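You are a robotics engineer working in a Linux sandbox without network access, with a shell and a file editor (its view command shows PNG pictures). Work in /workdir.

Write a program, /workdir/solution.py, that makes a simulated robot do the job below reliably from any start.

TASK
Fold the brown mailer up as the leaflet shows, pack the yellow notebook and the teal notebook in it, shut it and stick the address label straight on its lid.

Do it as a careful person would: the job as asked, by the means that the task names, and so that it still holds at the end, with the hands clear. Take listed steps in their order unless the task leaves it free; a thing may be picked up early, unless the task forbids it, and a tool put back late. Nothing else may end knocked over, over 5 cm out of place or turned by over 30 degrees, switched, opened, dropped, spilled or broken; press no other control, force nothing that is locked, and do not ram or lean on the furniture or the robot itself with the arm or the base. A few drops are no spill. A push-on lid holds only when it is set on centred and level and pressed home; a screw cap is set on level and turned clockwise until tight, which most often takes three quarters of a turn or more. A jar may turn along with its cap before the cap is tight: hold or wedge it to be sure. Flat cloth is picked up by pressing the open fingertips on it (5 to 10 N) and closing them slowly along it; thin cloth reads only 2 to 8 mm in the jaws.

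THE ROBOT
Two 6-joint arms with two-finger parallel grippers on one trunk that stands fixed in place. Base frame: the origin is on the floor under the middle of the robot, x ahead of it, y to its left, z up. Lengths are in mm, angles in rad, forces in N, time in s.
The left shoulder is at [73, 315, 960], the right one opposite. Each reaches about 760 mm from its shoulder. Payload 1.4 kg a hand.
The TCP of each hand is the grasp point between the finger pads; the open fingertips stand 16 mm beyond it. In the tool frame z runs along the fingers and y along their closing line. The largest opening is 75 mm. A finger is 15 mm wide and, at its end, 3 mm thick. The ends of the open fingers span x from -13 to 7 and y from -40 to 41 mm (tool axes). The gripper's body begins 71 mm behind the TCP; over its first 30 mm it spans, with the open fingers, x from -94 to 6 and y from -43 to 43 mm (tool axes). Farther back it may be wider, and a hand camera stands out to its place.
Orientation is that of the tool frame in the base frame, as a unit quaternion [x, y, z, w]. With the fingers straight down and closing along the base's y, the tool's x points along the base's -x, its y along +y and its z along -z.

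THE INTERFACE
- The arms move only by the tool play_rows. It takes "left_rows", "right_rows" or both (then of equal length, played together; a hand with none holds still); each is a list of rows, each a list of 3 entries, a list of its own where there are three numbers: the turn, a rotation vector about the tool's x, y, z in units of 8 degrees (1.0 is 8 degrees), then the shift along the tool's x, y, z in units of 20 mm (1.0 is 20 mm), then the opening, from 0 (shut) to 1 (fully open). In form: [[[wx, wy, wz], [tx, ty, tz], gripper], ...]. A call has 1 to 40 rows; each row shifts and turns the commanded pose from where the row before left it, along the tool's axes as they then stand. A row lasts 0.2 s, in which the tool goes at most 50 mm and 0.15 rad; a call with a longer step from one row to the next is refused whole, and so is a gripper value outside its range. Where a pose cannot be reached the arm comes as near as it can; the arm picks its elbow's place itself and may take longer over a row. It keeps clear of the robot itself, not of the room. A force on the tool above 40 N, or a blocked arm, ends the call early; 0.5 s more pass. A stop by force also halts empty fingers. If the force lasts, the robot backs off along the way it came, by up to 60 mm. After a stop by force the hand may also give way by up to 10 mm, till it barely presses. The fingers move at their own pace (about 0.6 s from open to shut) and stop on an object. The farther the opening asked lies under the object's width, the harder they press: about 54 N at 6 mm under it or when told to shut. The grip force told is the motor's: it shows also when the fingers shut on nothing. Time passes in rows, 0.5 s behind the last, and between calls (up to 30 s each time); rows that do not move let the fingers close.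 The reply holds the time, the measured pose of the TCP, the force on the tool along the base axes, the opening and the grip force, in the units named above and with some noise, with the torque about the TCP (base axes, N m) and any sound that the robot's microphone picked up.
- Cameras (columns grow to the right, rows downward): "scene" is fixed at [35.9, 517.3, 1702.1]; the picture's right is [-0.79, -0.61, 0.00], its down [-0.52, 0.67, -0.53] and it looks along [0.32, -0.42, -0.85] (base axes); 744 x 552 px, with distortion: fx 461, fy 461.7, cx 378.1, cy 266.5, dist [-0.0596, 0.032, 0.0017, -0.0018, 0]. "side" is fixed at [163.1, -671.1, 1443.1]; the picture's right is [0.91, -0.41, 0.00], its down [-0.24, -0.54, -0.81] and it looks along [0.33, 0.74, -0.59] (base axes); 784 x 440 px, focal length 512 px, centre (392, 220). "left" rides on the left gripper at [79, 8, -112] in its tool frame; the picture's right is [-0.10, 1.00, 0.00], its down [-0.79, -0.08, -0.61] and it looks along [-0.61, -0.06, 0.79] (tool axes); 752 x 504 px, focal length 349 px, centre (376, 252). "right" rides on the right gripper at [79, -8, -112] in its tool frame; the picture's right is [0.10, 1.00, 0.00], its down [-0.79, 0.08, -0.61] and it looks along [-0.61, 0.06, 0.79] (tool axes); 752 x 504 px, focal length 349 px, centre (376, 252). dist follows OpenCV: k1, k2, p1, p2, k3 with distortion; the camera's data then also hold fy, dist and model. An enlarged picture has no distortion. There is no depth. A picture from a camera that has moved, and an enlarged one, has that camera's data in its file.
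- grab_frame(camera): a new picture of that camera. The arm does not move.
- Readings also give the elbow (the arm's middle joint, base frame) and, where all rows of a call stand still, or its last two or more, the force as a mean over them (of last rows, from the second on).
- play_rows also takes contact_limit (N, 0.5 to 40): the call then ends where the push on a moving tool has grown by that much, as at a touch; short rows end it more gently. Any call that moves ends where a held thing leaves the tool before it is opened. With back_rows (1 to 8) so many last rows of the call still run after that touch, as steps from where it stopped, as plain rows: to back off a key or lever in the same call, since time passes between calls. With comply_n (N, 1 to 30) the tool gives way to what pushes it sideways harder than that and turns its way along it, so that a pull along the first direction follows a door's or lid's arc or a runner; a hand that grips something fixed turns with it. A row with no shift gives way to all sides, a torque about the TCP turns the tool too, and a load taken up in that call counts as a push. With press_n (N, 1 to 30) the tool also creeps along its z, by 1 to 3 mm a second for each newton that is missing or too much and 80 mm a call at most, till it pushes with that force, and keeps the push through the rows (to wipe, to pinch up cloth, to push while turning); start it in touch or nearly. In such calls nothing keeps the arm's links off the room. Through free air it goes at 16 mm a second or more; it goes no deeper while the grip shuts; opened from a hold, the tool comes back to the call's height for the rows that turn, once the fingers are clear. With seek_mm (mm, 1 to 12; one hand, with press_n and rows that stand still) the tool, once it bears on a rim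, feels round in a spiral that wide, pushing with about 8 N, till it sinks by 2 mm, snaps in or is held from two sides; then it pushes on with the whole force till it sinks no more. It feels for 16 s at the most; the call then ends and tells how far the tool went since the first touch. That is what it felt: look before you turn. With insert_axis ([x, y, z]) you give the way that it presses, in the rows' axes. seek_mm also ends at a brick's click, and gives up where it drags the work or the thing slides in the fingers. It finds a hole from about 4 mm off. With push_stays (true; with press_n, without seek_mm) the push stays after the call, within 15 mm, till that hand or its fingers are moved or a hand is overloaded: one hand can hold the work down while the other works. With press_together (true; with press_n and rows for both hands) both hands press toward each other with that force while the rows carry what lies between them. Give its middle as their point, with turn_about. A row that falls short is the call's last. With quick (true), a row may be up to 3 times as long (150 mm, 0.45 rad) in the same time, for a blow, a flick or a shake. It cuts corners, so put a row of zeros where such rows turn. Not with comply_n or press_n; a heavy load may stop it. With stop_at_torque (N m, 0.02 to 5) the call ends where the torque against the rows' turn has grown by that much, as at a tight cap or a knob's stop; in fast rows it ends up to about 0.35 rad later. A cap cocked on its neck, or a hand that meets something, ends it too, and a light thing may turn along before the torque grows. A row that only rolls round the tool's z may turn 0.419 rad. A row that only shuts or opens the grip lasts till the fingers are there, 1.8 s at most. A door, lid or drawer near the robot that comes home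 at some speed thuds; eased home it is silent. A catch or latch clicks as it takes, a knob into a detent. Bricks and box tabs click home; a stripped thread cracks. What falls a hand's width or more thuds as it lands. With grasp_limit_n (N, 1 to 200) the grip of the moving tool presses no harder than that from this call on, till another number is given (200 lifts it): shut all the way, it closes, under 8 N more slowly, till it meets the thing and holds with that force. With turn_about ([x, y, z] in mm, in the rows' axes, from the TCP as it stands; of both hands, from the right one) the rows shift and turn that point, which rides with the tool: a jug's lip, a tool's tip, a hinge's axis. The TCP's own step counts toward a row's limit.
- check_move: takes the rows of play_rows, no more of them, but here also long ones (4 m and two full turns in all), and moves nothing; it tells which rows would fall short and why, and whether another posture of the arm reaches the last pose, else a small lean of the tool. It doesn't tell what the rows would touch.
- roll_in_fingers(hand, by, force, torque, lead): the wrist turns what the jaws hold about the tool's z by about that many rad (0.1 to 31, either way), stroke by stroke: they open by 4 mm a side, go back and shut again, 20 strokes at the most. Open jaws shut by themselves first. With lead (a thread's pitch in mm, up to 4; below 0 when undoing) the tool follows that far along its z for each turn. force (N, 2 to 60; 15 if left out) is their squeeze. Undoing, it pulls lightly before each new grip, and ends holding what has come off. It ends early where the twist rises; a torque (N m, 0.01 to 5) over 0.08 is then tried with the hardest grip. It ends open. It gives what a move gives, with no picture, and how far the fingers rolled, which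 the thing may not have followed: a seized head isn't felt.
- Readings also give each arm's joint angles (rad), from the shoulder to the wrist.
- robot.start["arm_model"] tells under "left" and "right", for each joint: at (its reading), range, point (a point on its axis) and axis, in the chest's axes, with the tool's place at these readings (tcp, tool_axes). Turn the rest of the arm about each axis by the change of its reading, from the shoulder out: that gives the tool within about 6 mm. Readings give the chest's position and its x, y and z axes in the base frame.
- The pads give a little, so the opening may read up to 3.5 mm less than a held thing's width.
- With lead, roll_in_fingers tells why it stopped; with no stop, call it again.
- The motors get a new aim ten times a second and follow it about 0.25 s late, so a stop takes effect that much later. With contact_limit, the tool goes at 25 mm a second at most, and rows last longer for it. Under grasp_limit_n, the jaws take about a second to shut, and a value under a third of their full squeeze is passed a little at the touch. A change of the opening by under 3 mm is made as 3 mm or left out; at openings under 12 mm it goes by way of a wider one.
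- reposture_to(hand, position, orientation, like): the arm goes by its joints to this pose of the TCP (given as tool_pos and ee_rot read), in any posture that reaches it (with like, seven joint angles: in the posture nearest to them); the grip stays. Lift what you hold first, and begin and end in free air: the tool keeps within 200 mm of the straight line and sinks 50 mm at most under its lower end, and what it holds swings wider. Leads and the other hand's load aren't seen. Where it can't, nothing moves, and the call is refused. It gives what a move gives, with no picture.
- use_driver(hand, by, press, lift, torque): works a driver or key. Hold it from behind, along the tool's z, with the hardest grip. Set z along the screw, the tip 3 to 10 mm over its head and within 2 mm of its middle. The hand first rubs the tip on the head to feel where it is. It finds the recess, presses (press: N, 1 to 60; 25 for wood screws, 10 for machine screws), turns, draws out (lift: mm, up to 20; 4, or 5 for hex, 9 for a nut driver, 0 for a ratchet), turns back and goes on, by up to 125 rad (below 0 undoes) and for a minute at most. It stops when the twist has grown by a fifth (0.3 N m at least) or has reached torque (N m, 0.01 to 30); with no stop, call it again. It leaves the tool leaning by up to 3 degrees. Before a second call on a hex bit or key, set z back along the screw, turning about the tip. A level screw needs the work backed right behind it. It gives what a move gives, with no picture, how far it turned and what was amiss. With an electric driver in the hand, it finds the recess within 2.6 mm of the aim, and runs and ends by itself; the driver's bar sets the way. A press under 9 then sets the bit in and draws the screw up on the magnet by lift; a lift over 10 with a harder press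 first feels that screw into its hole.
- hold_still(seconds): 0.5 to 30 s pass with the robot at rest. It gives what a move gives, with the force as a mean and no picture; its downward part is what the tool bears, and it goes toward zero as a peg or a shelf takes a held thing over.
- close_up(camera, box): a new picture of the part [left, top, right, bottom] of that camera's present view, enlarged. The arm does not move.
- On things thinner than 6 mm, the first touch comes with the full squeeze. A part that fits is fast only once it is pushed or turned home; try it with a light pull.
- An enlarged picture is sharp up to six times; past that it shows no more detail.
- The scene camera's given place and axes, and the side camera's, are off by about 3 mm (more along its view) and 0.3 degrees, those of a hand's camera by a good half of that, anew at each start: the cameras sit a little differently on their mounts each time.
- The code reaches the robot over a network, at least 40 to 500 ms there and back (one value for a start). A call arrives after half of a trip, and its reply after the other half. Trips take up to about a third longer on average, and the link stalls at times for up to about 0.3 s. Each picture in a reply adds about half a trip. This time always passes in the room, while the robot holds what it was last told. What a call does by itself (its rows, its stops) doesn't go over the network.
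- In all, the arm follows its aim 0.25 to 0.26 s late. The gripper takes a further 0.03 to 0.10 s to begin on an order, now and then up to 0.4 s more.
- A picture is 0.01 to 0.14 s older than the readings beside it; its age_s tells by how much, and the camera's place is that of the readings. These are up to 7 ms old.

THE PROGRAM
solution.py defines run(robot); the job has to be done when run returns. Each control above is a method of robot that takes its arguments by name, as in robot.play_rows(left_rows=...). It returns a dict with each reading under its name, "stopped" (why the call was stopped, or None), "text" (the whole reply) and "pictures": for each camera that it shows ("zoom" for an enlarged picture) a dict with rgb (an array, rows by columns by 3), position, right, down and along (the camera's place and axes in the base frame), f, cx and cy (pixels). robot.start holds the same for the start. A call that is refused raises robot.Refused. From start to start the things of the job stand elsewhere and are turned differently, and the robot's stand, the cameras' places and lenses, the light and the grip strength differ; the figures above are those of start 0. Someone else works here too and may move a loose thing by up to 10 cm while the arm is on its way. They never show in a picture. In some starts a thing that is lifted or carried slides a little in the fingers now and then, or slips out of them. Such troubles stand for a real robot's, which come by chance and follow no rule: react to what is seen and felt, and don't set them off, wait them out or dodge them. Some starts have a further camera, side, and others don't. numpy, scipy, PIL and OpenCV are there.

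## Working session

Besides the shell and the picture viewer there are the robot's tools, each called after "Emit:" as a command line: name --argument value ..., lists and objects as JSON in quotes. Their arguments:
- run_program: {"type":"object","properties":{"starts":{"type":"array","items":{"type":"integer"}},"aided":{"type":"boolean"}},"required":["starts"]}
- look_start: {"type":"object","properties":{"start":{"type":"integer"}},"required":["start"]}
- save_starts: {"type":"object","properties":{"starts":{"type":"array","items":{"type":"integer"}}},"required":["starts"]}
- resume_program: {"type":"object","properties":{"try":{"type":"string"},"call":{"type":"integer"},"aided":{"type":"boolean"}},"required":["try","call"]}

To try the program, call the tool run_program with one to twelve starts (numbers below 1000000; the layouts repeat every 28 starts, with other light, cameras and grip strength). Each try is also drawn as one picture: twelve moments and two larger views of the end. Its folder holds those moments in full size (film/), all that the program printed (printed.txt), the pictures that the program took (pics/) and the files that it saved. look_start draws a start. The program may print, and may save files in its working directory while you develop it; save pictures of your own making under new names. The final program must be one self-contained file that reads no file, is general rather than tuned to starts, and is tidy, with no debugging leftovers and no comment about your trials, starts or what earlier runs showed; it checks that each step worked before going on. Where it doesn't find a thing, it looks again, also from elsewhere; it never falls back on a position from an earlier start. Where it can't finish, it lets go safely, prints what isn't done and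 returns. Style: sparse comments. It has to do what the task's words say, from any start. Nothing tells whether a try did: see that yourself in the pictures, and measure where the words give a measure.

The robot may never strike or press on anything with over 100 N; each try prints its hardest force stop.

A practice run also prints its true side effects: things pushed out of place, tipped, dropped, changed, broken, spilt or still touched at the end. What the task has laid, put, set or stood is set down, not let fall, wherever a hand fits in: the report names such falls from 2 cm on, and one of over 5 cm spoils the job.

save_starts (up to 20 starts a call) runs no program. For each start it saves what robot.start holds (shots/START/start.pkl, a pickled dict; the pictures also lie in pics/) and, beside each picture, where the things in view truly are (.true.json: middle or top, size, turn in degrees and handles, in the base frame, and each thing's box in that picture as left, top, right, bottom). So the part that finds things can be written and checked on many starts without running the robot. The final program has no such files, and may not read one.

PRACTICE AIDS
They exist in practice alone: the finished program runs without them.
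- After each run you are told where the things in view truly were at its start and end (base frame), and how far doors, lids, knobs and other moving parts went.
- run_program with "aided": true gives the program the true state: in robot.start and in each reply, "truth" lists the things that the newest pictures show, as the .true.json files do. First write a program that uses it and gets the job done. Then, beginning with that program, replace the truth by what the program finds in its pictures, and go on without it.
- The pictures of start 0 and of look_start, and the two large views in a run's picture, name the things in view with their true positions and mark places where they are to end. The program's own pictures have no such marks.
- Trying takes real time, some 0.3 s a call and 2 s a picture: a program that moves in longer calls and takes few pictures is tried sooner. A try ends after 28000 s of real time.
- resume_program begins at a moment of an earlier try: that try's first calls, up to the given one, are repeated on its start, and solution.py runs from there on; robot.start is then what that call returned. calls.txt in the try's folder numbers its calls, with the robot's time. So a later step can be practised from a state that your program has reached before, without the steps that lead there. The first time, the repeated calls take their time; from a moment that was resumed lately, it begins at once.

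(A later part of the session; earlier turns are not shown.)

```bash
cd /workdir && cat bench.py
```

```text
BOOK = block((-73, 73), (-4, 4), (-47, 47))
HOLDER = block((-60, 60), (-52, 52), (-1.5, 32))
FEEDER = [block((-60, 60), (-9, 99), (-1.5, 73.5)), block((-50, 50), (-19, -9), (63.5, 73.5))]
LABEL = block((-30, 30), (-42.5, 42.5), (-1, 1))
FRONT, BACK, SIDE = pose(rot(Z * np.pi), -62.5 * Y), pose(None, 62.5 * Y), pose(rot(-Z * np.pi / 2), 98.2 * X)
TOP = SIDE @ pose(None, 48 * Y)
NOBODY = ([], [])
SHUT = dict(lid=91, tuck=88, wingL=91, wingR=91)


def at(R, p, tip=TIP):
    """The tool pose with orientation R that has a point of the tool at p."""
    return pose(R, np.asarray(p, float) - R @ np.asarray(tip, float))


def up(height):
    return pose(None, height * Z)


def tool(toward, lean, camera):
    """Fingers leaning from straight down toward a bearing, the camera at another bearing (degrees)."""
    a, t, c = np.radians([toward, lean, camera])
    return rot(t * np.array([np.sin(a), -np.cos(a), 0])) @ aim(-Z, [np.cos(c), np.sin(c), 0])


def standing(R, p, opening=0.0):
    """Like at, with the lowest point of the fingers at the height of p."""
    T = at(R, p)
    return up(p[2] - lowest([(f, T @ pose(None, [0, s * 37.5 * opening, 0])) for s in (1, -1) for f in FINGERS[s]])) @ T


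def station(frame, T, opening=0.0, push=0 * Z):
    """A tool pose with its opening and push, given in a frame that may be a mirror image."""
    return frame @ T @ np.diag([1, np.sign(np.linalg.det(frame)), 1, 1]), opening, frame[:3, :3] @ push


def radial(angle):
    """Along a flap folded by an angle about the x axis, and square to it in the way it folds."""
    c, s = np.cos(np.radians(angle)), np.sin(np.radians(angle))
    return np.array([0, c, s]), np.array([0, -s, c])


class Routes:
    """The cheapest ways along which the mailer can slide, on a grid of x, y and yaw."""
    NEXT = np.stack(np.mgrid[-1:2, -1:2, -1:2], -1)
    LENGTHS = np.linalg.norm(NEXT * [15, 15, 26], axis=-1)

    def __init__(self, angles, things, rim, depth, left, x):
        self.grid = np.stack(np.meshgrid(x + np.arange(-90, 181, 15), np.arange(-345, 346, 15), np.arange(0, 360, 10), indexing='ij'), -1)
        self.outline = np.vstack([apply(T, CUT[name][0]) for name, T in panel_poses(np.eye(4), angles).items()])[::4]
        self.rim, free = rim, np.zeros((400, 250), np.uint8)
        free[:int(left / 4) + 200, 30:int(depth / 4)] = 1
        for parts in things:
            cv2.fillConvexPoly(free, cv2.convexHull(np.int32(corners(parts)[:, :2] / 4 + [0, 200])), 0)
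        self.room = 4 * (cv2.distanceTransform(free, cv2.DIST_L2, 5) - cv2.distanceTransform(1 - free, cv2.DIST_L2, 5))
        self.tolls = np.array([self.toll(row) for row in self.grid])
        self.tolls[[0, -1]] = self.tolls[:, [0, -1]] = 1e4

    def toll(self, places):
        """What it costs to come near other things or the table's edge."""
        P = (places[..., :1] + 1j * places[..., 1:2]) + np.exp(1j * np.radians(places[..., 2:])) * (self.outline[:, 0] + 1j * self.outline[:, 1])
        room = self.room[np.clip(P.imag / 4 + 200, 0, 399).astype(int), np.clip(P.real / 4, 0, 249).astype(int)].min(-1)
        overhang = self.rim + 68 - np.minimum(P.real.mean(-1) + 15, places[..., 0])
        return (np.maximum(35 - room, 0) / 6) ** 2 + 20 * np.maximum(5 - room, 0) + (np.maximum(overhang, 0) / 4) ** 2

    def spread(self, place):
        self.costs = np.full(self.tolls.shape, 1e7)
        self.costs.flat[np.linalg.norm(apart(self.grid, place), axis=-1).argmin()] = 0
        for _ in range(60):
            self.costs = np.minimum(self.costs, self.tolls + grey_erosion(self.costs, structure=-self.LENGTHS, mode='wrap'))

    def way_to(self, cell):
        """The poses that lead to a cell, without the start."""
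        way = []
        while self.costs[cell] > 0:
            way.insert(0, placed(self.grid[cell]))
            cells = (cell + self.NEXT.reshape(-1, 3)) % self.costs.shape
            cell = tuple(cells[np.argmin(self.costs[tuple(cells.T)] + np.where(self.LENGTHS > 0, self.LENGTHS, 1e7).ravel())])
        return way


def placed(place):
    return flat_pose(*place[:2], np.radians(place[2]))


def apart(places, place):
    d = places - np.asarray(place, float)
    d[..., 2] = np.degrees(wrap(np.radians(d[..., 2])))
    return d


class Bench:
    """Knows where things stand, and slides the mailer to where the hands have room."""
    FINE = np.r_[0.7, 0.7, 0.5, [1.5] * (len(NAMES) - 1)]

    def __init__(self, robot):
        self.rig = Mover(robot)
        self.eyes = Eyes(self.rig)
        self.B, self.angles, self.loose, self.locked = None, dict.fromkeys(NAMES[1:], 0.0), {}, []
        self.holder, self.feeder, self.waiting = None, None, list(SLOTS)
        self.depth, self.wary = 630.0, False

    def survey(self):
        rig, eyes, views = self.rig, self.eyes, []
        if self.B is None:
            self.B, views = eyes.calibrate()
            self.update()
            self.depth = max(self.depth, corners(rig.things['mailer'])[:, 0].max() + 10)
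            self.widen(rig.things['mailer'])
        views += [eyes.shoot(c) for c in eyes.offsets]
        for hand in HANDS:
            views.append(eyes.scan(hand))
            rig.park(hand)
        rig.rim = rig.rim or table_edge(views)
        self.find_holder(views)
        self.find_feeder(views)
        rig.floor, rig.depth = TABLE, max(self.depth + 25, self.holder[0, 3] + 125, self.feeder[0, 3] + 60)

    def widen(self, parts):
        """The room's wall is some way beyond whatever stands on the table."""
        self.rig.wall = max(self.rig.wall, corners(parts)[:, 1].max() + 45)

    def find(self, what, marks, T, views, *sight):
        """Looks at a thing from new places until two pictures agree on where it is; T is where it was last seen."""
        yaws, fresh = np.arange(0, 360, 6) if T is None else np.degrees(yaw_of(T)) + np.arange(-48, 49, 6), []
        T = locate(views, marks, yaws)[1] if T is None else T
        for attempt in range(8):
            hand = HANDS[attempt % 2 if attempt in (4, 5) else int(T[1, 3] < 0)]
            self.rig.park(other(hand))
            fresh.append(self.eyes.scan(hand, views) if attempt in (4, 5) else self.eyes.regard(hand, T, marks, fresh, *sight))
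            T = locate([*views, *fresh], marks, yaws)[1]
            best = sorted(fresh, key=lambda view: likeness([view], marks, T))[-2:]
            score, T = polish(best, marks, T, (2, 1))
            self.found(what, T, [likeness([v], marks, T) for v in fresh])  #DEV
            if score > 1 and likeness(best[:1], marks, T) > 0.3:
                return T
        raise Stuck(f'the {what} is not in sight')

    def find_holder(self, views=()):
        marks = [mark for colour in self.waiting for mark in book_marks(colour, SLOTS[colour][1])]
        self.holder = self.find('notebook holder', marks, self.holder, views, Y, 0.6)
        self.stock()
        self.widen(self.rig.things['holder'])

    def stock(self, without=None):
        self.rig.things['holder'] = [(HOLDER, self.holder)] + [(BOOK, self.holder @ pose(None, SLOTS[c])) for c in self.waiting if c != without]

    def find_feeder(self, views=()):
        self.feeder = self.find('label', FEEDER_MARKS, self.feeder, views)
        self.rig.things['feeder'] = [(part, self.feeder) for part in FEEDER]

    def update(self):
        coming = {name: middle for name, (_, middle, _) in self.loose.items()}
        self.rig.things['mailer'] = card_solids(self.B, self.angles) + (card_solids(self.B, {**self.angles, **coming}) if coming else [])

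    def closed(self):
        """A lid whose tuck flap isn't behind the front wall springs up farther than this."""
        return bool(self.angles['lid'] > 66)

    def expect(self, **outcomes):
        """Notes the lowest, likeliest and highest angle at which creases will rest after the coming move."""
        self.loose.update(outcomes)
        self.update()

    def tracker(self, views, B, shift, ranges):
        fast = [name + tag for tag in self.locked for name in ('fear', 'bear', 'outer', 'top', 'inner')]
        covered = [name for name in fast if 'ear' in name] + ['wingL', 'wingR', 'tuck'] * self.closed()
        sigma = [0.3 if name in fast + covered else np.ptp(ranges[name]) / 2 if name in ranges else 3 for name in NAMES[1:]]
        return Tracker(views, Tracker.pack(B, self.angles), np.r_[shift, shift, shift / 2, sigma], covered)

    def track(self, views, shift, ranges):
        """The best fit to some views, with its quality; a poor one is tried again from a rough search."""
        fits = []
        for widened, (turn, enough) in enumerate(((0, 0.72), (44, 0.55), (44, 0.5), (180, 0))):
            B = self.B
            if turn:
                B = locate(views, mailer_marks(self.angles), np.degrees(yaw_of(B)) + np.arange(-turn, turn + 1, 4), B[:2, 3], 140)[1]
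            if widened == 2:
                ranges = {name: (-30, 130) for name in NAMES[1:] if name[-1] not in self.locked or 'wing' in name}
            tracker = self.tracker(views, B, shift, ranges)
            fits.append((tracker.search(ranges) - 0.04 * widened, tracker))
            if max(quality for quality, _ in fits) > enough:
                break
        return max(fits, key=lambda fit: fit[0])

    def look(self, hands=HANDS, shift=6.0):
        """Measures the mailer; each picture is taken from where it tells the most."""
        eyes, ranges = self.eyes, {name: (low, high) for name, (low, _, high) in self.loose.items()}
        self.angles.update({name: middle for name, (_, middle, _) in self.loose.items()})
        tracker, views = self.tracker([], self.B, shift, ranges), []
        middle = corners(card_solids(self.B, self.angles)).mean(0)
        wanted = [0, 1, 2] + [NAMES.index(name) + 2 for name in ranges]
        worth = lambda view: -0.5 * np.log(tracker.foresee(view)[1] + self.FINE ** 2) @ np.where(np.isin(np.arange(len(self.FINE)), wanted), 1, 0.3)
        for attempt in range(5):
            views = views[-2:] + [eyes.peek(hands, middle, worth, views)]
            if not attempt:
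                count, camera = max([(0, '')] + [(tracker.foresee(eyes.preview(c))[0], c) for c in eyes.offsets])
                views += [eyes.shoot(camera, middle, 280)] if count > 50 else []
            quality, fit = self.track(views, shift, ranges)
            sure = np.all(np.diag(fit.spread)[wanted] < 6 * self.FINE[wanted] ** 2) and len(views) > 1
            self.looked(quality, fit, views, sure)  #DEV
            if quality > (0.6 if attempt < 3 else 0.45) and (sure or attempt):
                self.B, angles = fit.unpack(fit.state)
                self.angles.update(angles)
                self.angles.update(SHUT if self.closed() else {})
                self.loose = {}
                return self.update()
            tracker = fit if quality > 0.6 else tracker
        raise Stuck('the mailer is not in sight')

    def approach(self, hand, T, opening):
        """Goes to a pose near the mailer, and makes sure that it has not been moved meanwhile."""
        self.rig.travel(hand, T, opening, rest=2)
        if self.wary and not self.loose:
            self.wary, tracker = False, self.tracker([self.eyes.shoot(hand)], self.B, 2.0, {})
            tracker.fit((5, 4, 3))
            self.glanced(tracker)  #DEV
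            if tracker.found.sum() < 0.4 * (tracker.sought.sum() - 30):
                raise Stuck('the mailer has been moved')

    def put(self, hand, T, opening, force):
        self.approach(hand, up(30) @ T, opening)
        above, touching = (up(4) @ T, opening, 0 * Z), (T, opening, -1.5 * Z)
        self.rig.go(hand, above, above, touching, touching, touching, (T, opening, -force * Z), step=10)

    def lift(self, hand, height=60):
        T = self.rig[hand].true()
        self.rig.go(hand, (T, None, 0 * Z), up(height) @ T, step=15)

    def frame(self, side):
        return self.B @ np.diag([side, 1., 1, 1])

    def settle(self, *options, shun=()):
        """Slides the mailer until the hands have room. Each option is (y, yaw, stations): the place liked best, and
        the (hands, station) that must be possible for the mailer as it stands. Returns the number of the one reached."""
        rig, x, before, known = self.rig, max(400, self.rig.rim + 72), inv(self.B), {}
        routes = Routes(self.angles, [rig.things['holder'], rig.things['feeder'], *shun], rig.rim, self.depth, rig.wall - 15, x)

        def dislike(k, places):
            return 2 * routes.toll(places) + np.abs(apart(places, [x, *options[k][:2]])) @ [1 / 3, 1 / 8, 1 / 1.5]

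        def cramp(k, place):
            if (k, *place) not in known:
                D = placed(place) @ before
                rooms = [max(rig.clearance(h, (D @ T, opening, D[:3, :3] @ push), NOBODY, [], 16) for h in hands) for hands, (T, opening, push) in options[k][2]]
                known[(k, *place)] = sum((16 - room) ** 2 / 4 for room in rooms)
            return known[(k, *place)]

        dislikes = np.array([[dislike(k, row) for row in routes.grid] for k in range(len(options))])
        for moves in range(14):
            here = Tracker.pack(self.B, self.angles)[:3]
            stay, option = min((dislike(k, here) + cramp(k, here), k) for k in range(len(options)))
            routes.spread(here)
            costs, best, goal = dislikes + 0.04 * routes.costs, stay - 10 - 3 * moves, None
            for i in np.argsort(costs, axis=None)[:400]:
                k, *cell = np.unravel_index(i, costs.shape)
                if costs.flat[i] >= best:
                    break
                cost = costs.flat[i] + cramp(k, routes.grid[tuple(cell)])
                if cost < best:
                    best, goal = cost, tuple(cell)
            print('settle', here, round(stay), '->', goal and routes.grid[goal], round(best), len(known))  #DEV
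            if goal is None or moves > 11 and stay < best + 40:
                return option
            way = routes.way_to(goal) or [placed(routes.grid[goal])]
            self.carry(way) if self.angles['front'] > 70 and self.angles['lid'] < 30 else self.drag(way[:6][-1])
        raise Stuck('the mailer does not get to where the hands have room')

    def drag(self, goal):
        """Slides the mailer toward a pose with two fingertips on it. It follows only in part, and turns only while it slides, so they go farther and in loops."""
        rig, options, force, start = self.rig, [], 10, self.B
        turn, shares = wrap(yaw_of(goal) - yaw_of(start)), np.linspace(0, 1, 6)
        height = 49.5 if self.closed() else 1.5

        def way(T, s):
            A = start @ T
            return pose(rot(2.2 * turn * s * Z) @ A[:3, :3], (A + 1.3 * (blend(start, goal, s) @ T - A))[:3, 3])

        for hand in HANDS:
            for x, y, camera in np.ndindex(3, 6 if self.angles['back'] < 3 else 2, 12):
                T = standing(tool(0, 0, 30 * camera), [40 * x - 40, 40 * y - 20, height], 1.0)
                slack = np.minimum.accumulate([min(rig[hand].slack(way(T, s)), (way(T, s)[0, 3] - rig.rim - 45) / 100) for s in shares])
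                n = int(np.sum(slack >= 0.1))
                if n > 1:
                    options.append((n + 2 * min(slack[n - 1], 0.4) - np.hypot(40 * x - 40, 40 * y - 60) / 400, n, hand, T))
        walls = lambda s: card_solids(blend(start, goal, s), self.angles, ['floor']) if self.angles['back'] > 45 > self.angles['lid'] else []
        for _, n, hand, T in sorted(options, key=lambda option: -option[0]):
            if all(rig.clearance(hand, (way(T, s), 1, -force * Z), NOBODY, walls(s)) > 6 for s in shares[:n]):
                break
        else:
            raise Stuck('no hand reaches the mailer')
        rig.park(other(hand))
        self.put(hand, way(T, 0), 1, force)
        end = shares[n - 1]
        loops = np.ceil(max(500 * abs(turn) * end - np.linalg.norm((way(T, end) - way(T, 0))[:3, 3]) - 8, 0) / 130)
        poses = [pose(None, rot(2 * np.pi * loops * s * Z)[0] * min(22, 90 * loops * min(s, 1 - s))) @ way(T, s * end) for s in np.linspace(0, 1, int(10 * loops) + n)]
        rig.go(hand, *[(B, 1, force * (0.42 * unit((B - A)[:3, 3]) - Z)) for A, B in zip(poses, poses[1:])], step=16, rest=2)
        self.note(f'dragged {loops} to {Tracker.pack(blend(start, goal, end), self.angles)[:3]}', hand)  #DEV
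        self.B = blend(start, goal, 0.85 * end)
        self.update()
        self.lift(hand, 35)
        self.look([hand], 15)

    def carry(self, way):
        """Takes the mailer by its front wall and slides it along as much of a way as one grip allows."""
        rig, angle = self.rig, self.angles['front']
        way = [self.B] + [way[i] for i in np.unique(np.round(np.linspace(-1, len(way) - 1, 6)[1:]).clip(0).astype(int))]
        grip = lambda x, slant, camera, lean: FRONT @ at(rot(X * np.radians(angle - 90 + lean)) @ tool(0, slant, 180 * (camera > 0)), x * X + 24 * radial(angle + lean)[0])
        for n in range(len(way), 1, -1):
            moments = [(B, rise, card_solids(B, self.angles, ['front'])) for B, rise in [(way[n - 1], 38), (way[0], 38)] + [(B, 0) for B in way[:n]]]
            with contextlib.suppress(Stuck):
                hand, found = rig.either(lambda *x: [((up(rise) @ B @ grip(*x), 0.3, 0 * Z), card) for B, rise, card in moments], [0, 0, 0, 12], [55, 25, 50, 10])
                break
        else:
            raise Stuck('no hand reaches the front wall')
        T = grip(*found)
        self.approach(hand, up(38) @ self.B @ T, 0.5)
        rig.go(hand, self.B @ T)
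        rig.jaws(hand, 0, grasp_limit_n=20)
        self.note('gripped', hand)  #DEV
        rig.go(hand, *[B @ T for B in way[1:n]], step=18, rest=2)
        self.B = way[n - 1]
        self.update()
        rig.jaws(hand, 0.5, grasp_limit_n=200)
        rig.go(hand, up(38) @ self.B @ T)
        self.look([hand])
```

```bash
cd /workdir && cat job.py
```

```text
SAG = pose(rot(-0.1 * X)) @ pose(None, 31 * Y)  # from the grip to the middle of the hanging label


class Job(Folder):
    """Packs, shuts and labels the folded mailer, and leads through all steps."""
    # The front fingertip's y and height, the hand's lean and its opening, as a notebook is let down along that finger.
    RUNGS = ((8, 54.5, 40, 14), (3.5, 53, 36, 30), (-15.5, 35.5, 24, 50), (-22, 23, 22, 58), (-26, 7, 20, 62), (-39, 7, 11, 62), (-39, 75, 11, 62))

    def __init__(self, robot):
        super().__init__(robot)
        self.packed, self.source, self.laid, self.labelled = [], None, False, False

    def face(self, *stations, shun=()):
        self.settle((0, -90, stations), shun=shun)

    def pack(self, colour):
        """Stands a notebook in the mailer and lowers it along the front finger."""
        rig, floor = self.rig, 1.5 + 8 * len(self.packed)
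        side = 1 if self.holder[1, 3] > 0 else -1
        hand, arm = HANDS[side < 0], rig[HANDS[side < 0]]
        grip = lambda slant: at(tool(0, slant, 180), [0, 0, 23])
        leaning = lambda slant, y, rise: station(self.frame(side), pose(rot(X * np.radians(40)), [0, y, floor + 3 + rise]) @ up(47) @ grip(slant))
        rung = lambda slant, y, z, lean, width: station(self.frame(side), at(rot(X * np.radians(lean)) @ tool(0, slant, 180), [0, y, floor + z], TIP - width / 2 * Y), width / 75)
        book = lambda: self.holder @ pose(rot(Z * np.pi * (self.holder[0, 0] < 0)), SLOTS[colour]) @ np.diag([1., side, 1, 1])
        taking = lambda slant, rise: station(up(rise) @ book(), grip(slant), 0.45)
        self.face(([hand], leaning(20, 45, 60)), ([hand], rung(20, *self.RUNGS[4])), shun=[rig.bodies(hand, taking(25, 0))[0][:16]])
        self.find_holder()
        self.stock(colour)
        card = self.card('floor')
        make = lambda slant: [(s, card) for s in (taking(slant, 105), taking(slant, 0), leaning(slant, 45, 60))] + [(rung(slant, *r), []) for r in self.RUNGS[2:6]]
        _, (slant,) = rig.either(make, [20], [25], [hand])
        self.stock()
        rig.travel(hand, *taking(slant, 50)[:2])
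        rig.go(hand, taking(slant, 0), rest=2)
        rig.jaws(hand, 0, grasp_limit_n=40)
        self.note('gripped ' + self.told(colour), hand)  #DEV
        self.stock(colour)
        self.source = taking(slant, 0)[0]
        arm.load = [(BOOK, inv(self.source) @ self.holder @ pose(None, SLOTS[colour]))]
        self.check_grip(hand)
        rig.go(hand, taking(slant, 30)[0], taking(slant, 105)[0], step=15)
        self.check_grip(hand)
        rig.travel(hand, leaning(slant, 45, 60)[0], 0)
        self.note('above ' + self.told(colour), hand)  #DEV
        self.check_grip(hand)
        rig.go(hand, leaning(slant, 50, 6), leaning(slant, 56, 0), rest=2)
        arm.load = []
        for r in self.RUNGS:
            rig.go(hand, rung(slant, *r), step=8, grasp_limit_n=200)
            self.note(f'rung {r[0]} ' + self.told(colour), hand)  #DEV
        self.waiting.remove(colour)
        marks = patch(colour, 1, np.linspace(-40, 40, 7), np.linspace(-5, 30, 5), floor + 8.5)
        seen = likeness([self.eyes.regard(hand, self.B, marks)], marks, self.B)
        print('packed', colour, seen)  #DEV
        if seen < 0.4:
            raise Stuck(f'the {colour} notebook does not show in the mailer')
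        self.packed.append(colour)

    def check_grip(self, hand):
        if not 3.5 < self.rig[hand].width < 12:
            raise Stuck('the notebook is not in the fingers')

    def clasp(self, side, name, point, heading, opening, back=0, **angles):
        """The station with a panel between the jaws; heading is the fingers' direction in the flat blank."""
        P = panel_poses(np.eye(4), {**self.seen_from(side), **angles})[name]
        way = rot(Z * np.radians(heading))
        return station(self.frame(side), P @ at(aim(way @ X, way @ Y), np.array([*point, 0]) - back * way @ X), opening)

    def pin(self, side, stations):
        """The hand from the other side presses on the notebooks."""
        hand = HANDS[side > 0]
        self.face(*[([hand], s) for s in stations()], ([other(hand)], self.press(side, 'lid')))
        self.rig.park(hand)
        card = self.card('floor', back=self.angles['back'])
        self.hold_down(other(hand), side, 'lid', [(self.rig.bodies(hand, s), card) for s in stations()])

    def twist(self, hand, name, way, most):
        """Takes a flap of the lid between the jaws and turns it in."""
        rig, start = self.rig, self.angles[name]
        rig.travel(hand, way(start, 0.6, 45)[0], 0.6)
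        self.expect(**{name: (0, 0.54 * most, 80)})
        rig.go(hand, way(start, 0.6), rest=2)
        rig.jaws(hand, 0, grasp_limit_n=45)
        self.note('gripped', hand)  #DEV
        rig.go(hand, *[way(angle, 0) for angle in np.linspace(start, most, 9)], rest=12)
        self.note('twisted', hand)  #DEV
        rig.go(hand, *[way(angle, 0) for angle in np.linspace(most, 0.57 * most, 4)])
        rig.jaws(hand, 0.35, grasp_limit_n=200)
        rig.go(hand, way(0.57 * most, 0.35, 45))

    def curl(self, side, name, crease, outward, heading, leans, length, force, **outcomes):
        """Wipes a half-folded flap on toward the lid until the other finger is behind that. Returns the stations for going on."""
        rig, hand, turn = self.rig, HANDS[side > 0], rot(Z * np.radians(heading))
        P = panel_poses(np.eye(4), self.angles)['lid']

        def way(ahead, high, push=0, behind=2.0, lean=leans[-1]):
            R = rot(X * np.radians(max(0, lean - self.angles['lid']))) @ P[:3, :3] @ aim(turn @ X, turn @ Y)
            T = at(R, apply(P, np.r_[crease, ahead] + (high + 3) * outward), TIP - (ahead + behind) / 2 * Y * np.sign(R[1, 1]))
            return station(self.frame(side), T, (ahead + behind) / 75, -push * force * np.round(P[:3, :3] @ outward))

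        def arc(angle, push, behind):
            _, high, ahead = length * radial(angle)[0] - 12 * radial(max(angle, leans[0] + 7))[0]
            return way(ahead, high + 2, push, behind, np.interp(angle, [60, 105], leans))

        start = min(self.angles[name], 95)
        T, opening, _ = arc(start, 0, 14)
        self.approach(hand, pose(None, 22 * self.frame(side)[:3, :3] @ P[:3, :3] @ outward) @ T, opening)
        self.expect(**outcomes)
        for part in (np.linspace(start, 105, 7), (118, 130, 142)):
            pushes = [min(1, (angle - start) / 15, 1.05 * radial(angle)[0][2] + (angle < 90)) for angle in part]
            rig.go(hand, *[arc(angle, push, np.interp(angle, [90, 105, 120], [14, 7, 2])) for angle, push in zip(part, pushes)], step=5, turn=0.08)
            self.note('arc', hand)  #DEV
            if rig[hand].width > 75 * rig[hand].grip + 9:
                raise Stuck('the flap has slipped off the fingertip')
        return way

    def fold_wing(self, side):
        """Bends a wing in, then squeezes it against the lid so that it springs back less."""
        rig, hand, name = self.rig, HANDS[side > 0], 'wing' + 'LR'[side > 0]
        way = lambda angle, *rest: self.clasp(side, 'wingR', (110, 192), 226, *rest, wingR=angle)
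        self.pin(side, lambda: [way(112, 0), way(0, 0.6, 45)])
        if self.angles[name] < 45:
            self.twist(hand, name, way, 112)
            self.look([hand])
        if self.angles[name] >= 40:
            way = self.curl(side, name, (87.3, 182), X, 214, (0, 0), 39, 4.5, **{name: (30, 90, 125)}, lid=self.angles['lid'] + np.array([-10, 0, 12]))
            rig.go(hand, way(19, -35, 0.45), way(19, -39, 0.2), step=4, rest=1)
            self.note('wiped', hand)  #DEV
            rig.go(hand, way(19, -39, 0.1), grasp_limit_n=35)
            rig.wait(9)
            self.note('nipped', hand)  #DEV
            rig.go(hand, way(48, -35, 0, 4), step=4, grasp_limit_n=200)
            rig.go(hand, way(48, 25, 0, 8))
        self.lift(other(hand), 70)

    def fold_tuck(self):
        way = lambda angle, *rest: self.clasp(1, 'tuck', (25, 255), 232, *rest, tuck=angle, lid=np.interp(angle, [0, 50, 88], [self.angles['lid'], 7, -7]))
        self.pin(1, lambda: [way(88, 0), way(60, 0)])
        self.twist('right', 'tuck', way, 88)
        self.expect(lid=self.angles['lid'] + np.array([-12, -2, 8]))
        self.lift('left', 70)

    def shut_way(self, lid, width, lean, force, depth=25):
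        """Two fingertips astride the lid's front crease; the hand leans about the one that is on the lid, at a depth behind the crease."""
        tip = apply(panel_poses(np.eye(4), {**self.angles, 'lid': lid})['lid'], [8, 232 - depth, -1.5])
        T = standing(tool(180, np.interp(lid, [10, 45, 70], [38, 24, 10]), 0), -width / 2 * Y, width / 75)
        return station(self.B, pose(rot(X * np.radians(lean)), tip) @ T, width / 75, -force * Z)

    def shut(self):
        """Pinches the tuck flap in and bears straight down, which doesn't push the mailer away, until the flap is behind the front wall."""
        rig, hand, way, arm = self.rig, 'right', self.shut_way, self.rig['right']
        stations = [self.clasp(1, 'tuck', (10, 255), 232, 0.5, tuck=angle) for angle in (10, 60)]
        self.face(*[([hand], s) for s in stations + [way(6, 24, 4, 8), way(24, 24, 0, 5), way(76, 24, 52, 2), way(91, 35, -10, 11)]])
        rig.park('left')
        self.curl(1, 'tuck', (10, 232), Y, 232, (60, 12), 43, 6, lid=(-10, 5, 60), tuck=(30, 70, 100))
        for force in (5, 6, 7, 8, 9.5):
            rig.go(hand, way(6, 24, 4, force), step=3, turn=0.05, rest=1)
            depth = 121.5 - np.hypot(*apply(inv(self.B @ BACK @ up(48)) @ arm.bent(), TIP + [6.5, -arm.width / 2, 0])[1:])
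            self.note(f"wiped {rig.reply[hand + '_grasp_force']} {depth:.1f}", hand)  #DEV
            if depth > 22:
                break
        depth = np.clip(depth, 18, 32)
        for lid, force in ((24, 5.5), (37, 4.2), (50, 3.3), (63, 2.9), (76, 2.7)):
            rig.go(hand, way(lid, 0.8 * depth + 3, lid - 23, force, depth), step=5, turn=0.05, rest=1)
            self.note(f"lid {lid} {rig.reply[hand + '_grasp_force']}", hand)  #DEV
        self.expect(lid=(0, 90, 95))
        for lid, more, lean, force in ((77, 2, 38, 2.7), (78, 4, 25, 3), (80, 7, 10, 3.5), (86, 10, -5, 4), (91, 10, -10, 5)):
            rig.go(hand, way(lid, depth + more, lean, force, depth), step=5, turn=0.07, rest=1)
            self.note(f'free {lid}', hand)  #DEV
        if (arm.bent() - arm.goal)[2, 3] < 18:
            rig.go(hand, way(91, depth + 10, -10, 11, depth))
            rig.wait(8)
            self.note('pressed', hand)  #DEV
        T = arm.true()
        rig.go(hand, (T, None, 0 * Z), up(15) @ T, up(70) @ T, step=6)

    def on_lid(self):
        return self.B @ pose(None, [0, 1.75, 49.5])

    def laying(self, grip, lay, height, back=0.0):
        """The tool pose that holds the label's near end over its place while the far end lies on the lid."""
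        slide = 73.5 - np.sqrt(73.5 ** 2 - min(height, 73.5 * np.sin(np.radians(lay + 5))) ** 2)
        return self.on_lid() @ pose(rot(-X * np.radians(lay)), [0, slide - back - 31, height]) @ grip

    def take_label(self, hand):
        """Takes the label by its overhang and peels it off; returns the grip on it and the slope at which to lay it."""
        rig, found = self.rig, []
        grip = lambda slant, camera: at(rot(Z * np.radians(slant)) @ aim(Y, camera * X), 0 * Z)
        taking = lambda G, pitch, bend, shift=0 * Z: self.feeder @ pose(None, np.add([0, bend, 73.5], shift)) @ pose(rot(-X * np.radians(pitch))) @ pose(None, (-31 - bend) * Y) @ G
        mate = rig.bodies(other(hand), (rig.home(other(hand)), 1, 0 * Z))
        for camera in (-rig[hand].s, rig[hand].s):
            def make(pitch, slant, lay):
                G = grip(slant, camera)
                poses = [(taking(G, pitch, -31), 0.48), (taking(G, pitch, -31) @ up(-30), 0.48), (taking(G, pitch, -18, [0, -25, 45]), 0)]
                poses += [(self.laying(G, lay, *place), 0) for place in ((6, 0), (75, 0), (10, 30))]
                return [((T, opening, 0 * Z), mate, []) for T, opening in poses]

            found.append((*rig.fit(hand, make, [36, 15 * rig[hand].s, 33], [24, 30, 20]), camera))
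            if found[-1][0] > 5:
                break
        mark, (pitch, slant, lay), camera = max(found, key=lambda option: option[0])
        if mark == -np.inf:
            raise Stuck('there is no room to take the label')
        G = grip(slant, camera)
        rig.park(other(hand))
        rig.travel(hand, taking(G, pitch, -31) @ up(-30), 0.48, rest=3)
        view = self.eyes.shoot(hand)
        for edge in (4, 1.5):
            seen, self.feeder = polish([view], label_marks(edge), self.feeder, (edge / 2, edge / 4), 0.5)
        self.found('label near', self.feeder, [seen])  #DEV
        if seen < 0.15:
            self.feeder[2, 3] = TABLE + 1.5
            raise Stuck('the label is not where it was')
        rig.go(hand, taking(G, pitch, -31), step=8, rest=2)
        rig.go(hand, (taking(G, pitch, -18), 0.1), step=2, grasp_limit_n=25)
        rig.jaws(hand, 0)
        self.note('gripped ' + self.told_label(), hand)  #DEV
        self.source = taking(G, pitch, -18)
        rig.go(hand, *[taking(G, pitch, -18, shift) for shift in ([0, -8, 18], [0, -16, 42], [0, -21, 68])], step=5, rest=1)
        self.note('peeled ' + self.told_label(), hand)  #DEV
        rig[hand].load = [(LABEL, inv(G) @ pose(None, 31 * Y))]
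        return G, lay

    def measure_grip(self, hand, G):
        """The grip on the label as the other hand's camera sees it, against the lid."""
        arm = self.rig[hand]
        load, arm.load, T = arm.load, [], arm.true() @ inv(G) @ SAG
        self.rig.things['label'] = [(LABEL, T)]
        try:
            view = self.eyes.regard(other(hand), T, label_marks(3, 1.5), (), T[2, :3], 0.98)
        finally:
            arm.load = load
            del self.rig.things['label']
        for edge in (8, 4, 1.5):
            seen, T = polish([view], label_marks(edge, 1.5, 'white'), T, (edge / 2, edge / 4))
        self.found('label held', T, [seen])  #DEV
        if seen < 0.35:
            raise Stuck('the label is not in the fingers')
        return SAG @ inv(T) @ arm.goal

    def label(self):
        rig = self.rig
        hand = HANDS[int(self.feeder[1, 3] < 0)]
        side, helper = -rig[hand].s, other(hand)
        pressing = lambda force: lambda x: station(self.on_lid() @ np.diag([side, 1., 1, 1]), standing(tool(*x[2:]), [*x[:2], 0]), 0, -force * Z)
        self.face(([helper], pressing(6)([-5, 18, 0, 25, 300])), ([hand], (self.laying(at(aim(Y, side * X), 0 * Z), 40, 6), 0, 0 * Z)))
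        self.find_feeder()
        G, lay = self.take_label(hand)
        rig.travel(hand, self.laying(G, lay, 73.5 * np.sin(np.radians(lay + 5)) + 22), 0, rest=3, pace=0.6)
        self.note('above ' + self.told_label(), hand)  #DEV
        G = self.measure_grip(hand, G)
        way = lambda height, back=0, opening=0: (self.laying(G, lay, height, back), opening, 0 * Z)
        mates = [(rig.bodies(hand, s), []) for s in (way(5), way(70), way(12, 0, 0.25), way(12, 35, 0.25))]
        self.hold(helper, pressing(7), [-62, 15, 0, 30, 300], [12, 27, 60, 20, 70], mates)
        self.expect(lid=(20, 90, 95))
        rig[hand].load = []
        for height in (55, 35, 20, 5):
            rig.go(hand, way(height), step=5, rest=1)
            self.note(f'down {height} ' + self.told_label(), hand)  #DEV
        self.lift(helper, 12)
        self.hold(helper, pressing(6), [-5, 20, 0, 28, 300], [10, 10, 60, 18, 70], mates[:1] + mates[2:])
        rig.go(hand, way(9, 0, 0.2), rest=3, grasp_limit_n=200)
        rig.go(hand, way(9, 35, 0.2), step=3, rest=1)
        self.note('let go ' + self.told_label(), hand, helper)  #DEV
        self.laid = True
        self.lift(helper, 30)

    def smooth_label(self):
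        """Dabs the label down row by row, since wiping would drag the mailer along, and checks where it is."""
        rig = self.rig
        way = lambda lean, y, rise=0, force=0: station(self.on_lid(), standing(tool(90, lean, 270), [0, y, rise], 0.45), 0.45, -force * Z)
        self.face(*[(HANDS, way(15, y, 0, 6)) for y in (36, -36)])
        hand, (lean,) = rig.either(lambda lean: [(way(lean, y, 0, 6), []) for y in (36, -36)], [15], [25])
        self.approach(hand, *way(lean, 36, 20)[:2])
        rig.go(hand, *[way(lean, y, *moment) for y in np.linspace(36, -36, 8) for moment in ((6, 0), (0, 0), (0, 7), (0, 7), (0, 0), (6, 0))], step=8)
        self.note('dabbed ' + self.told_label(), hand)  #DEV
        self.lift(hand)
        T = self.on_lid()
        view = self.eyes.regard(hand, T, label_marks(3, 1.5))
        for edge in (10, 5, 1.5):
            seen, T = polish([view], label_marks(edge, 1.5, 'white'), T, (edge / 2, edge / 4))
        off = inv(self.on_lid()) @ T
        self.found('label stuck', T, [seen, *off[:2, 3], np.degrees(yaw_of(off))])  #DEV
        self.labelled = seen > 0.5
        if self.labelled and (np.hypot(*off[:2, 3]) > 12 or abs(yaw_of(off)) > 0.14):
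            print('Not done well: the label is off the middle of the lid, or askew.')

    def let_go(self):
        """After a mishap: puts back what a hand holds, opens the fingers and lifts both hands."""
        rig = self.rig
        for hand, arm in rig.arms.items():
            with contextlib.suppress(Stuck):
                if arm.load and (arm.width > 3.5 or arm.load[0][0] is LABEL):
                    if np.linalg.norm((arm.true() - self.source)[:3, 3]) > 20:
                        rig.travel(hand, up(105) @ self.source)
                    rig.go(hand, self.source, step=8)
            arm.load, arm.tip = [], TIP
            with contextlib.suppress(Stuck):
                rig.go(hand, (arm.true(), min(1, max(arm.grip, arm.width / 75 + 0.3)), 0 * Z), rest=2, grasp_limit_n=200)
                if arm.true()[2, 3] < TABLE + 210:
                    self.lift(hand, 70)
        if self.holder is not None:
            self.stock()

    def step(self, what, done, move, *numbers):
        """Makes a move, looks at what came of it, and makes it again until it has worked."""
        for attempt in range(5):
            if done():
                return
            self.wary = not attempt
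            self.begin(what, attempt)  #DEV
            try:
                move(*numbers)
            except Stuck as trouble:
                print(f'Trying again to {what}: {trouble}.')
                self.let_go()
            with contextlib.suppress(Stuck):
                self.rig.clear()
            if self.rig.floor == TABLE:
                self.look()
        if not done():
            raise Stuck(f'could not {what}')

    def steps(self):
        past = lambda name, angle: lambda: self.angles[name] > angle or self.angles['lid'] > 60
        yield 'find the things', lambda: self.rig.floor == TABLE, self.survey
        yield 'lift the front wall', past('front', 12), self.lift_front
        yield 'fold the back wall', past('back', 76), self.fold_back
        yield 'fold the front wall', past('front', 76), self.fold_front
        for side in (1, -1):
            yield 'lift a side flap', lambda: self.side_lifted(side), self.lift_side, side
            yield 'fold a side wall', lambda: 'LR'[side > 0] in self.locked, self.fold_side, side
        for colour in SLOTS:
            yield f'pack the {colour} notebook', lambda: colour not in self.waiting, self.pack, colour
        for side in (-1, 1):
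            yield 'fold a wing of the lid', past('wing' + 'LR'[side > 0], 85), self.fold_wing, side
        yield 'bend the tuck flap', past('tuck', 35), self.fold_tuck
        yield 'shut the lid', self.closed, self.shut
        yield 'stick the label on', lambda: self.laid, self.label
        yield 'shut the lid', self.closed, self.shut
        yield 'smooth the label down', lambda: self.labelled, self.smooth_label
        yield 'shut the lid', self.closed, self.shut


def run(robot):
    job = Job(robot)
    try:
        for step in job.steps():
            job.step(*step)
    except (Stuck, robot.Refused) as trouble:
        print(f'Not done, nor what comes after it: {trouble}.')
        job.let_go()
    with contextlib.suppress(Stuck):
        job.rig.clear()
```

```bash
cd /workdir && cat arm.py plan.py
```

```text
class Arm(Chain):
    """An arm with a model of how its true pose differs from its readings."""
    MASS = np.array([0, 1.47, 0.98, 0.47, 0.4, 0.65])
    CENTRES = np.array([[0, 0, 0], [20, 0, 132], [142, 0, 318], [285, 0, 270], [265, 0, 240], [262, 0, 175.]])
    FLEX = np.radians([0, 0.07, 0.08, 0.38, 0.9, 0])
    PLAY = np.radians([0.135, 0.02, 0, 0, 0, 0.035])
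    STIFF = np.array([80, 80, 80, 10, 10, 10.])
    DRAG = np.radians([0.17, 0.35, 0.25, 0.15, 0.2, 0.22])
    SIGMA = np.r_[np.radians([1.2, 1, 1, 2.5, 2.5, 2.5, 1.2, 1.2, 0.01]), 6, 6, 4, np.radians([0.15] * 3), 2, 2, 2]

    def __init__(self, hand, reading):
        super().__init__(hand)
        self.hand = hand
        self.errors = np.zeros(18)
        self.way = np.zeros(6)
        self.q = None
        self.update(reading)
        self.cmd, self.grip, self.push, self.lead = self.read.copy(), 1.0, np.zeros(3), np.zeros(6)
        self.goal, self.load, self.tip, self.rests = None, [], TIP, 20
        s = self.s
        self.mount = pose(aim([-0.6087, -0.0609 * s, 0.7911], [-0.0995 * s, 0.995, 0]), [79.1, 7.9 * s, -112.5])

    def update(self, reading):
        h = self.hand
        q = np.delete(reading[h + '_joint angles'], 2)
        self.read = self.fk(q)
        self.width = reading[h + '_gripper_width']
        if self.q is not None:
            self.way = np.clip(self.way + (q - self.q) / 0.003, -1, 1)
        self.q = q

    def sag(self, q):
        links = np.array(self.links(q))
        R, t = links[:, :3, :3], links[:, :3, 3]
        at = np.einsum('nij,nj->ni', R, self.points) + t
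        centres = np.einsum('nij,nj->ni', R, self.base + self.CENTRES) + t
        mass = np.cumsum(self.MASS[::-1])[::-1]
        moment = np.cumsum((centres * self.MASS[:, None])[::-1], 0)[::-1] - mass[:, None] * at
        return self.FLEX * 9.81e-3 * (np.cross(moment, -Z) * np.einsum('nij,nj->ni', R, self.axes)).sum(1)

    def stand(self, errors):
        return nudge(pose(None, self.base), errors[6:12]) @ pose(None, -self.base)

    def loaded(self):
        return self.q + self.sag(self.q) - self.PLAY * self.way

    def true(self, q=None, errors=None):
        """The tool's true pose for loaded joint angles (the present ones if none are given)."""
        e = self.errors if errors is None else errors
        return self.stand(e) @ self.fk((self.loaded() if q is None else q) + e[:6])

    def bent(self):
        """The tool's true pose while it bears on something."""
        return self.true(self.loaded() - self.FLEX * self.STIFF * (self.ik(self.cmd)[0] - self.q - self.DRAG * self.way))

    def camera(self, q=None, errors=None):
        return nudge(self.true(q, errors) @ self.mount, (self.errors if errors is None else errors)[12:])

    def joints_for(self, T):
        q = self.ik(inv(self.stand(self.errors)) @ T)[0] - self.errors[:6]
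        return q - self.sag(q)

    def command(self, q, push, lead):
        """The pose to command so that the joints come to q while the fingertips push with a force."""
        q = q + self.DRAG * lead
        if push.any():
            links = self.links(q)
            tip = apply(links[-1] @ self.tool, self.tip)
            torque = [np.cross(T[:3, :3] @ a, tip - apply(T, p)) @ push / 1000 for T, a, p in zip(links, self.axes, self.points)]
            q = q + (1 / self.STIFF + self.FLEX) * torque
        return self.fk(q)

    def slack(self, T):
        T = inv(self.stand(self.errors)) @ T
        q, over = self.ik(T)
        q = q - self.errors[:6]
        return min(np.min(q - self.LO), np.min(self.HI - q), q[2] - 0.55, -over / 100 + 0.5)


class Rig:
    """Moves both arms along paths of true poses."""

    def __init__(self, robot):
        self.robot, self.reply, self.clicks = robot, robot.start, 0
        self.arms = {h: Arm(h, robot.start) for h in HANDS}

    def __getitem__(self, hand):
        return self.arms[hand]

    def send(self, aims, **options):
        """aims: per hand, one (commanded pose, opening) for each row."""
        while all(aims.values()):
            aims, rows = self.spaced(aims), {}
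            for h, seq in aims.items():
                arm, rows[h + '_rows'] = self[h], []
                for T, g in seq[:40]:
                    D = inv(arm.cmd) @ T
                    rows[h + '_rows'].append([(rotvec(D[:3, :3]) / np.radians(8)).tolist(), (D[:3, 3] / 20).tolist(), float(g)])
                    arm.cmd, arm.grip = T, g
            idle = {h: arm.read for h, arm in self.arms.items() if h not in aims}
            self.take(self.robot.play_rows(**rows, **options))
            stop = self.reply['stopped']
            for h in aims:
                if f'{h} hand out of reach' in self.reply['text']:
                    self[h].rests = 0
            if not stop:
                aims = {h: seq[40:] for h, seq in aims.items()}
                continue
            told = {h: (arm.cmd, arm.grip) for h, arm in self.arms.items()}  # a stop sets both hands' commands to where they are
            for h, arm in self.arms.items():
                arm.cmd, arm.rests = idle.get(h, arm.read).copy(), 0 if h in aims else min(arm.rests, 2)
            row = re.search(r'row (\d+)', stop)
            if row and 'left the tool' in stop and not any(arm.load for arm in self.arms.values()):
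                rest = {h: seq[min(int(row[1]), len(seq)) - 1:] for h, seq in aims.items()}
                aims = {h: rest.get(h, [told[h]] * max(map(len, rest.values()))) for h in HANDS}
                continue
            for arm in self.arms.values():
                arm.goal, arm.push = None, np.zeros(3)
            raise Stuck(stop)

    def spaced(self, aims):
        """The aims with more rows put in where a step is too long."""
        out, last = {h: [] for h in aims}, {h: self[h].cmd for h in aims}
        for row in zip(*aims.values()):
            steps = [inv(last[h]) @ T for h, (T, _) in zip(aims, row)]
            length = max(max(np.linalg.norm(D[:3, 3]) / 48, np.linalg.norm(rotvec(D[:3, :3])) / 0.145) for D in steps)
            n = 1 if length < 1 else int(1.6 * length) + 1
            for h, (T, opening) in zip(aims, row):
                out[h] += [(blend(last[h], T, k / n), opening) for k in range(1, n + 1)]
                last[h] = T
        return out

    def take(self, reply):
        self.reply = reply
        self.clicks += str(reply.get('heard')).count('click')
        for arm in self.arms.values():
            arm.update(reply)

    def drive(self, plans, rest=0, **options):
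        """plans: per hand, one (joint angles, opening, push) for each row."""
        aims = {}
        for h, plan in plans.items():
            arm, aims[h] = self[h], []
            before = arm.q
            for q, opening, push in plan:
                arm.lead = np.clip(arm.lead + (q - before) / 0.003, -1, 1)
                aims[h].append((arm.command(q, push, arm.lead), opening))
                before, arm.push = q, push
            aims[h] += aims[h][-1:] * rest
        self.send(aims, **options)

    def follow(self, paths, step=12.0, turn=0.1, rest=0, **options):
        """paths: per hand, equally many stations (true pose[, opening[, push]]); the way between them is straight."""
        now = {h: (self[h].true() if self[h].goal is None else self[h].goal, self[h].grip, self[h].push) for h in paths}
        plans = {h: [] for h in paths}
        for stations in zip(*paths.values()):
            goal = {}
            for h, s in zip(paths, stations):
                s = (s if isinstance(s, tuple) else (s,)) + (None, None)
                goal[h] = tuple(old if new is None else np.asarray(new, float) for old, new in zip(now[h], s))
            n = 1
            for h in paths:
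                D = inv(now[h][0]) @ goal[h][0]
                n = max(n, np.linalg.norm(D[:3, 3]) / step, np.linalg.norm(rotvec(D[:3, :3])) / turn,
                        np.linalg.norm((goal[h][2] - now[h][2]) / [1.4, 1.4, 3.5]))
            n = int(np.ceil(n - 1e-3))
            for h in paths:
                (A, ga, fa), (B, gb, fb) = now[h], goal[h]
                plans[h] += [(self[h].joints_for(blend(A, B, s)), ga + (gb - ga) * s, fa + (fb - fa) * s) for s in np.arange(1, n + 1) / n]
            now = goal
        for h in paths:
            self[h].goal = now[h][0]
        self.drive(plans, rest, **options)

    def go(self, hand, *stations, **options):
        self.follow({hand: stations}, **options)

    def jaws(self, hand, opening, **options):
        self.send({hand: [(self[hand].cmd, opening)]}, **options)

    def wait(self, seconds):
        self.take(self.robot.hold_still(seconds=seconds))


def optimise(score, lo, hi, tries, enough):
    """Random search for the best score within bounds."""
    lo, hi = np.array(lo, float), np.array(hi, float)
    best = (score((lo + hi) / 2), (lo + hi) / 2)
    for k in range(2 * tries):
        if best[0] >= enough:
            break
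        if k < tries:
            x = lo + (hi - lo) * RANDOM.random(len(lo))
        else:
            x = np.clip(best[1] + (hi - lo) * RANDOM.normal(size=len(lo)) * 0.15 * (2.1 - k / tries), lo, hi)
        best = max(best, (score(x), x), key=lambda pair: pair[0])
    return best


class Mover(Rig):
    """A rig that knows what stands around it and finds free ways."""

    def __init__(self, robot):
        super().__init__(robot)
        self.things = {'stand': STAND}
        self.floor, self.rim, self.depth = TABLE + 105, 0.0, 640.0  # bounds that hold until the table has been seen
        self.wall = max(445, corners(self.body('left'))[:, 1].max())

    def body(self, hand, q=None, opening=None):
        arm = self[hand]
        q = arm.q if q is None else q
        q = q + arm.sag(q)
        T = arm.true(q)
        return hand_solids(arm, T, arm.grip if opening is None else opening, q + arm.errors[:6], True) + [(s, T @ P) for s, P in arm.load]

    def around(self, hand):
        return sum(self.things.values(), []), self.body(other(hand))

    def room(self, hand, q, opening, around, far=30.0):
        parts, (things, mate) = self.body(hand, q, opening), around
        moving = parts[:17] + parts[20:]
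        points = corners(moving)
        far = min(far, self.depth - points[:, 0].max(), self.wall - corners(parts)[:, 1].max(), points[:, 2].min() - self.floor)
        return min(far, gap(moving, things + mate, max(far, 1)), gap(parts[:13] + mate, parts[17:20], max(far, 1)))

    def way_to(self, hand, T, opening, margin=14.0, narrows=0.0):
        """Joint angles along a free way from here to T, or None; it may be as tight as its ends for a stretch of narrows."""
        arm, around = self[hand], self.around(hand)
        ends = [arm.q, arm.joints_for(T)]
        near = [min(margin, self.room(hand, q, opening, around) - 1) for q in ends]
        reach = np.array([450, 400, 300, 200, 180, 100])

        def free(a, b):
            n = int(np.abs(b - a) @ reach / 22) + 1
            for k in sorted(range(1, n + 1), key=lambda k: -(k & -k)):
                q = a + (b - a) * k / n
                need = min([margin] + [m + max(0, np.abs(q - e) @ reach - narrows) / 12 for m, e in zip(near, ends)])
                if self.room(hand, q, opening, around, margin) < need:
                    return False
            return True

        if free(*ends):
            return ends
        trees = [[[q]] for q in ends]
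        for k in range(700):
            mine, theirs = trees[k % 2], trees[1 - k % 2]
            way = mine[RANDOM.integers(len(mine))]
            lift = pose(None, (RANDOM.normal(size=3) * 0.5 + Z) * RANDOM.uniform(20, 150))
            q = arm.ik(lift @ arm.fk(way[-1]))[0] + RANDOM.normal(size=6) * RANDOM.choice([0, 20, 60]) / reach
            q = np.clip(q + (ends[1 - k % 2] - q) * RANDOM.random(6) * (k % 3 == 2), arm.LO + 0.1, arm.HI - 0.1)
            if q[2] < 0.45 or abs(arm.fk(q)[1, 3]) > 500 or not free(way[-1], q):
                continue
            mine.append(way + [q])
            for rest in sorted(theirs, key=lambda w: np.abs(w[-1] - q) @ reach)[:3]:
                if free(q, rest[-1]):
                    way = (mine[-1] + rest[::-1])[::-1 if k % 2 else 1]
                    for i in range(len(way) - 2, 0, -1):
                        if free(way[i - 1], way[i + 1]):
                            del way[i]
                    return way

    def travel(self, hand, T, opening=None, rest=1, pace=1.0):
        arm = self[hand]
        opening = arm.grip if opening is None else opening
        widest = max(opening, arm.grip)
        way = self.way_to(hand, T, widest) or self.way_to(hand, T, widest, 12, 250) or self.way_to(hand, T, opening, 5, 250)
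        if way is None:
            raise Stuck(f'the {hand} hand finds no free way')
        plan = []
        for a, b in zip(way, way[1:]):
            poses = [arm.fk(a + (b - a) * s) for s in np.linspace(0, 1, 9)]
            steps = [inv(A) @ B for A, B in zip(poses, poses[1:])]
            n = int(8 / pace * max(max(np.linalg.norm(D[:3, 3]) / 34, np.linalg.norm(rotvec(D[:3, :3])) / 0.12) for D in steps)) + 1
            plan += [(a + (b - a) * min(k / n, 1), opening, np.zeros(3)) for k in range(1, n + 2)]
        arm.goal = T
        self.drive({hand: plan}, 4 if arm.rests < 2 else max(rest - 1, 1))
        shown = arm.fk(arm.q + arm.DRAG * arm.way)  # after a stop, the command shows only in where the arm comes to rest in free air
        arm.rests = 1 if np.linalg.norm((shown - arm.cmd)[:3, 3]) > 10 else arm.rests + 1
        if arm.rests < 4 or np.linalg.norm((shown - arm.cmd)[:3, 3]) > 6: print('resync', hand, arm.rests, (shown - arm.cmd)[:3, 3])  #DEV
        arm.cmd = blend(arm.cmd, shown, 1 / arm.rests)
        if arm.rests < 3:
            self.drive({hand: plan[-1:]}, rest)

    def bodies(self, hand, station=None):
        """The arm as it truly stands at a station (or now), and as it is commanded there."""
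        arm = self[hand]
        if station is None:
            return self.body(hand), hand_solids(arm, arm.cmd, arm.grip, whole=True)
        T, opening, push = station
        q = arm.joints_for(T)
        return self.body(hand, q, opening), hand_solids(arm, arm.command(q, push, 0), opening, whole=True)

    def clearance(self, hand, station, mate, card, far=20.0):
        """The least of the room around the hand and its reach to spare (both about in mm)."""
        far = min(far, 100 * self[hand].slack(station[0]))
        if far < 0:
            return far - 30
        if station[2][2] < -3:
            far = min(far, apply(station[0], TIP)[0] - self.rim - 6)
        real, told = self.bodies(hand, station)
        things = [part for name, parts in self.things.items() if name != 'mailer' for part in parts]
        for first, second in ((real[:17] + real[20:], things + mate[0]), (told[:19], mate[1][:19]), (told[:17], STAND), (told[:13], told[17:20])):
            far = min(far, gap(first, second, max(far, 1)))
        far = min(far, 5 + 2 * gap(real[:17], card, max(far / 2 - 2.5, 1)))
        twist = np.linalg.norm(rotvec(real[8][1][:3, :3].T @ told[8][1][:3, :3]))
        return min(far, lowest(real[8:17]) - TABLE + 5, self.wall - corners(real)[:, 1].max(), 200 * (0.42 - twist))

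    def fit(self, hand, make, best, spread):
        """make(*numbers) gives (station, the other arm, card to keep clear of) for moments of a move. Finds numbers near the best that leave room."""
        best, spread, top = np.array(best, float), np.array(spread, float), [-np.inf]

        def score(x):
            cost, room = 3 * np.linalg.norm((x - best) / np.maximum(spread, 1e-9)), 20
            for moment in make(*x):
                room = min(room, self.clearance(hand, *moment, max(room, 1)))
                mark = min(room, 3 * room - 16) - cost
                if mark < top[0]:
                    break
            top[0] = max(top[0], mark)
            return mark

        for tries in (120, 400):
            top[0] = -np.inf
            mark, x = optimise(score, best - spread, best + spread, tries, 17.5)
            room = min(self.clearance(hand, *moment) for moment in make(*x))
            if not -5 < room <= 5:
                break
        print('fit', hand, x, round(room, 1))  #DEV
        return mark if room > 5 else -np.inf, x

    def choose(self, hand, make, best, spread):
        mark, x = self.fit(hand, make, best, spread)
        if mark == -np.inf:
            raise Stuck(f'there is no room for the {hand} hand')
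        return x

    def either(self, make, best, spread, hands=HANDS):
        """Like choose, for a move of one hand alone; make gives (station, card). Parks the other hand and returns the better one too."""
        found = {}
        for h in hands:
            mate = self.bodies(other(h), (self.home(other(h)), 1, 0 * Z))
            found[h] = self.fit(h, lambda *x: [(s, mate, card) for s, card in make(*x)], best, spread)
            if found[h][0] >= 17.5:
                break
        hand = max(found, key=lambda h: found[h][0])
        if found[hand][0] == -np.inf:
            raise Stuck('there is no room for a hand')
        self.park(other(hand))
        return hand, found[hand][1]

    def home(self, hand):
        return pose(aim([0.3, 0, -1], -X), [290, 370 * self[hand].s, 1010])

    def park(self, hand):
        if np.abs(self[hand].true() - self.home(hand)).max() > 15:
            self.travel(hand, self.home(hand))

    def clear(self):
        for hand in sorted(HANDS, key=lambda h: -self[h].true()[2, 3]):
            self.park(hand)
```

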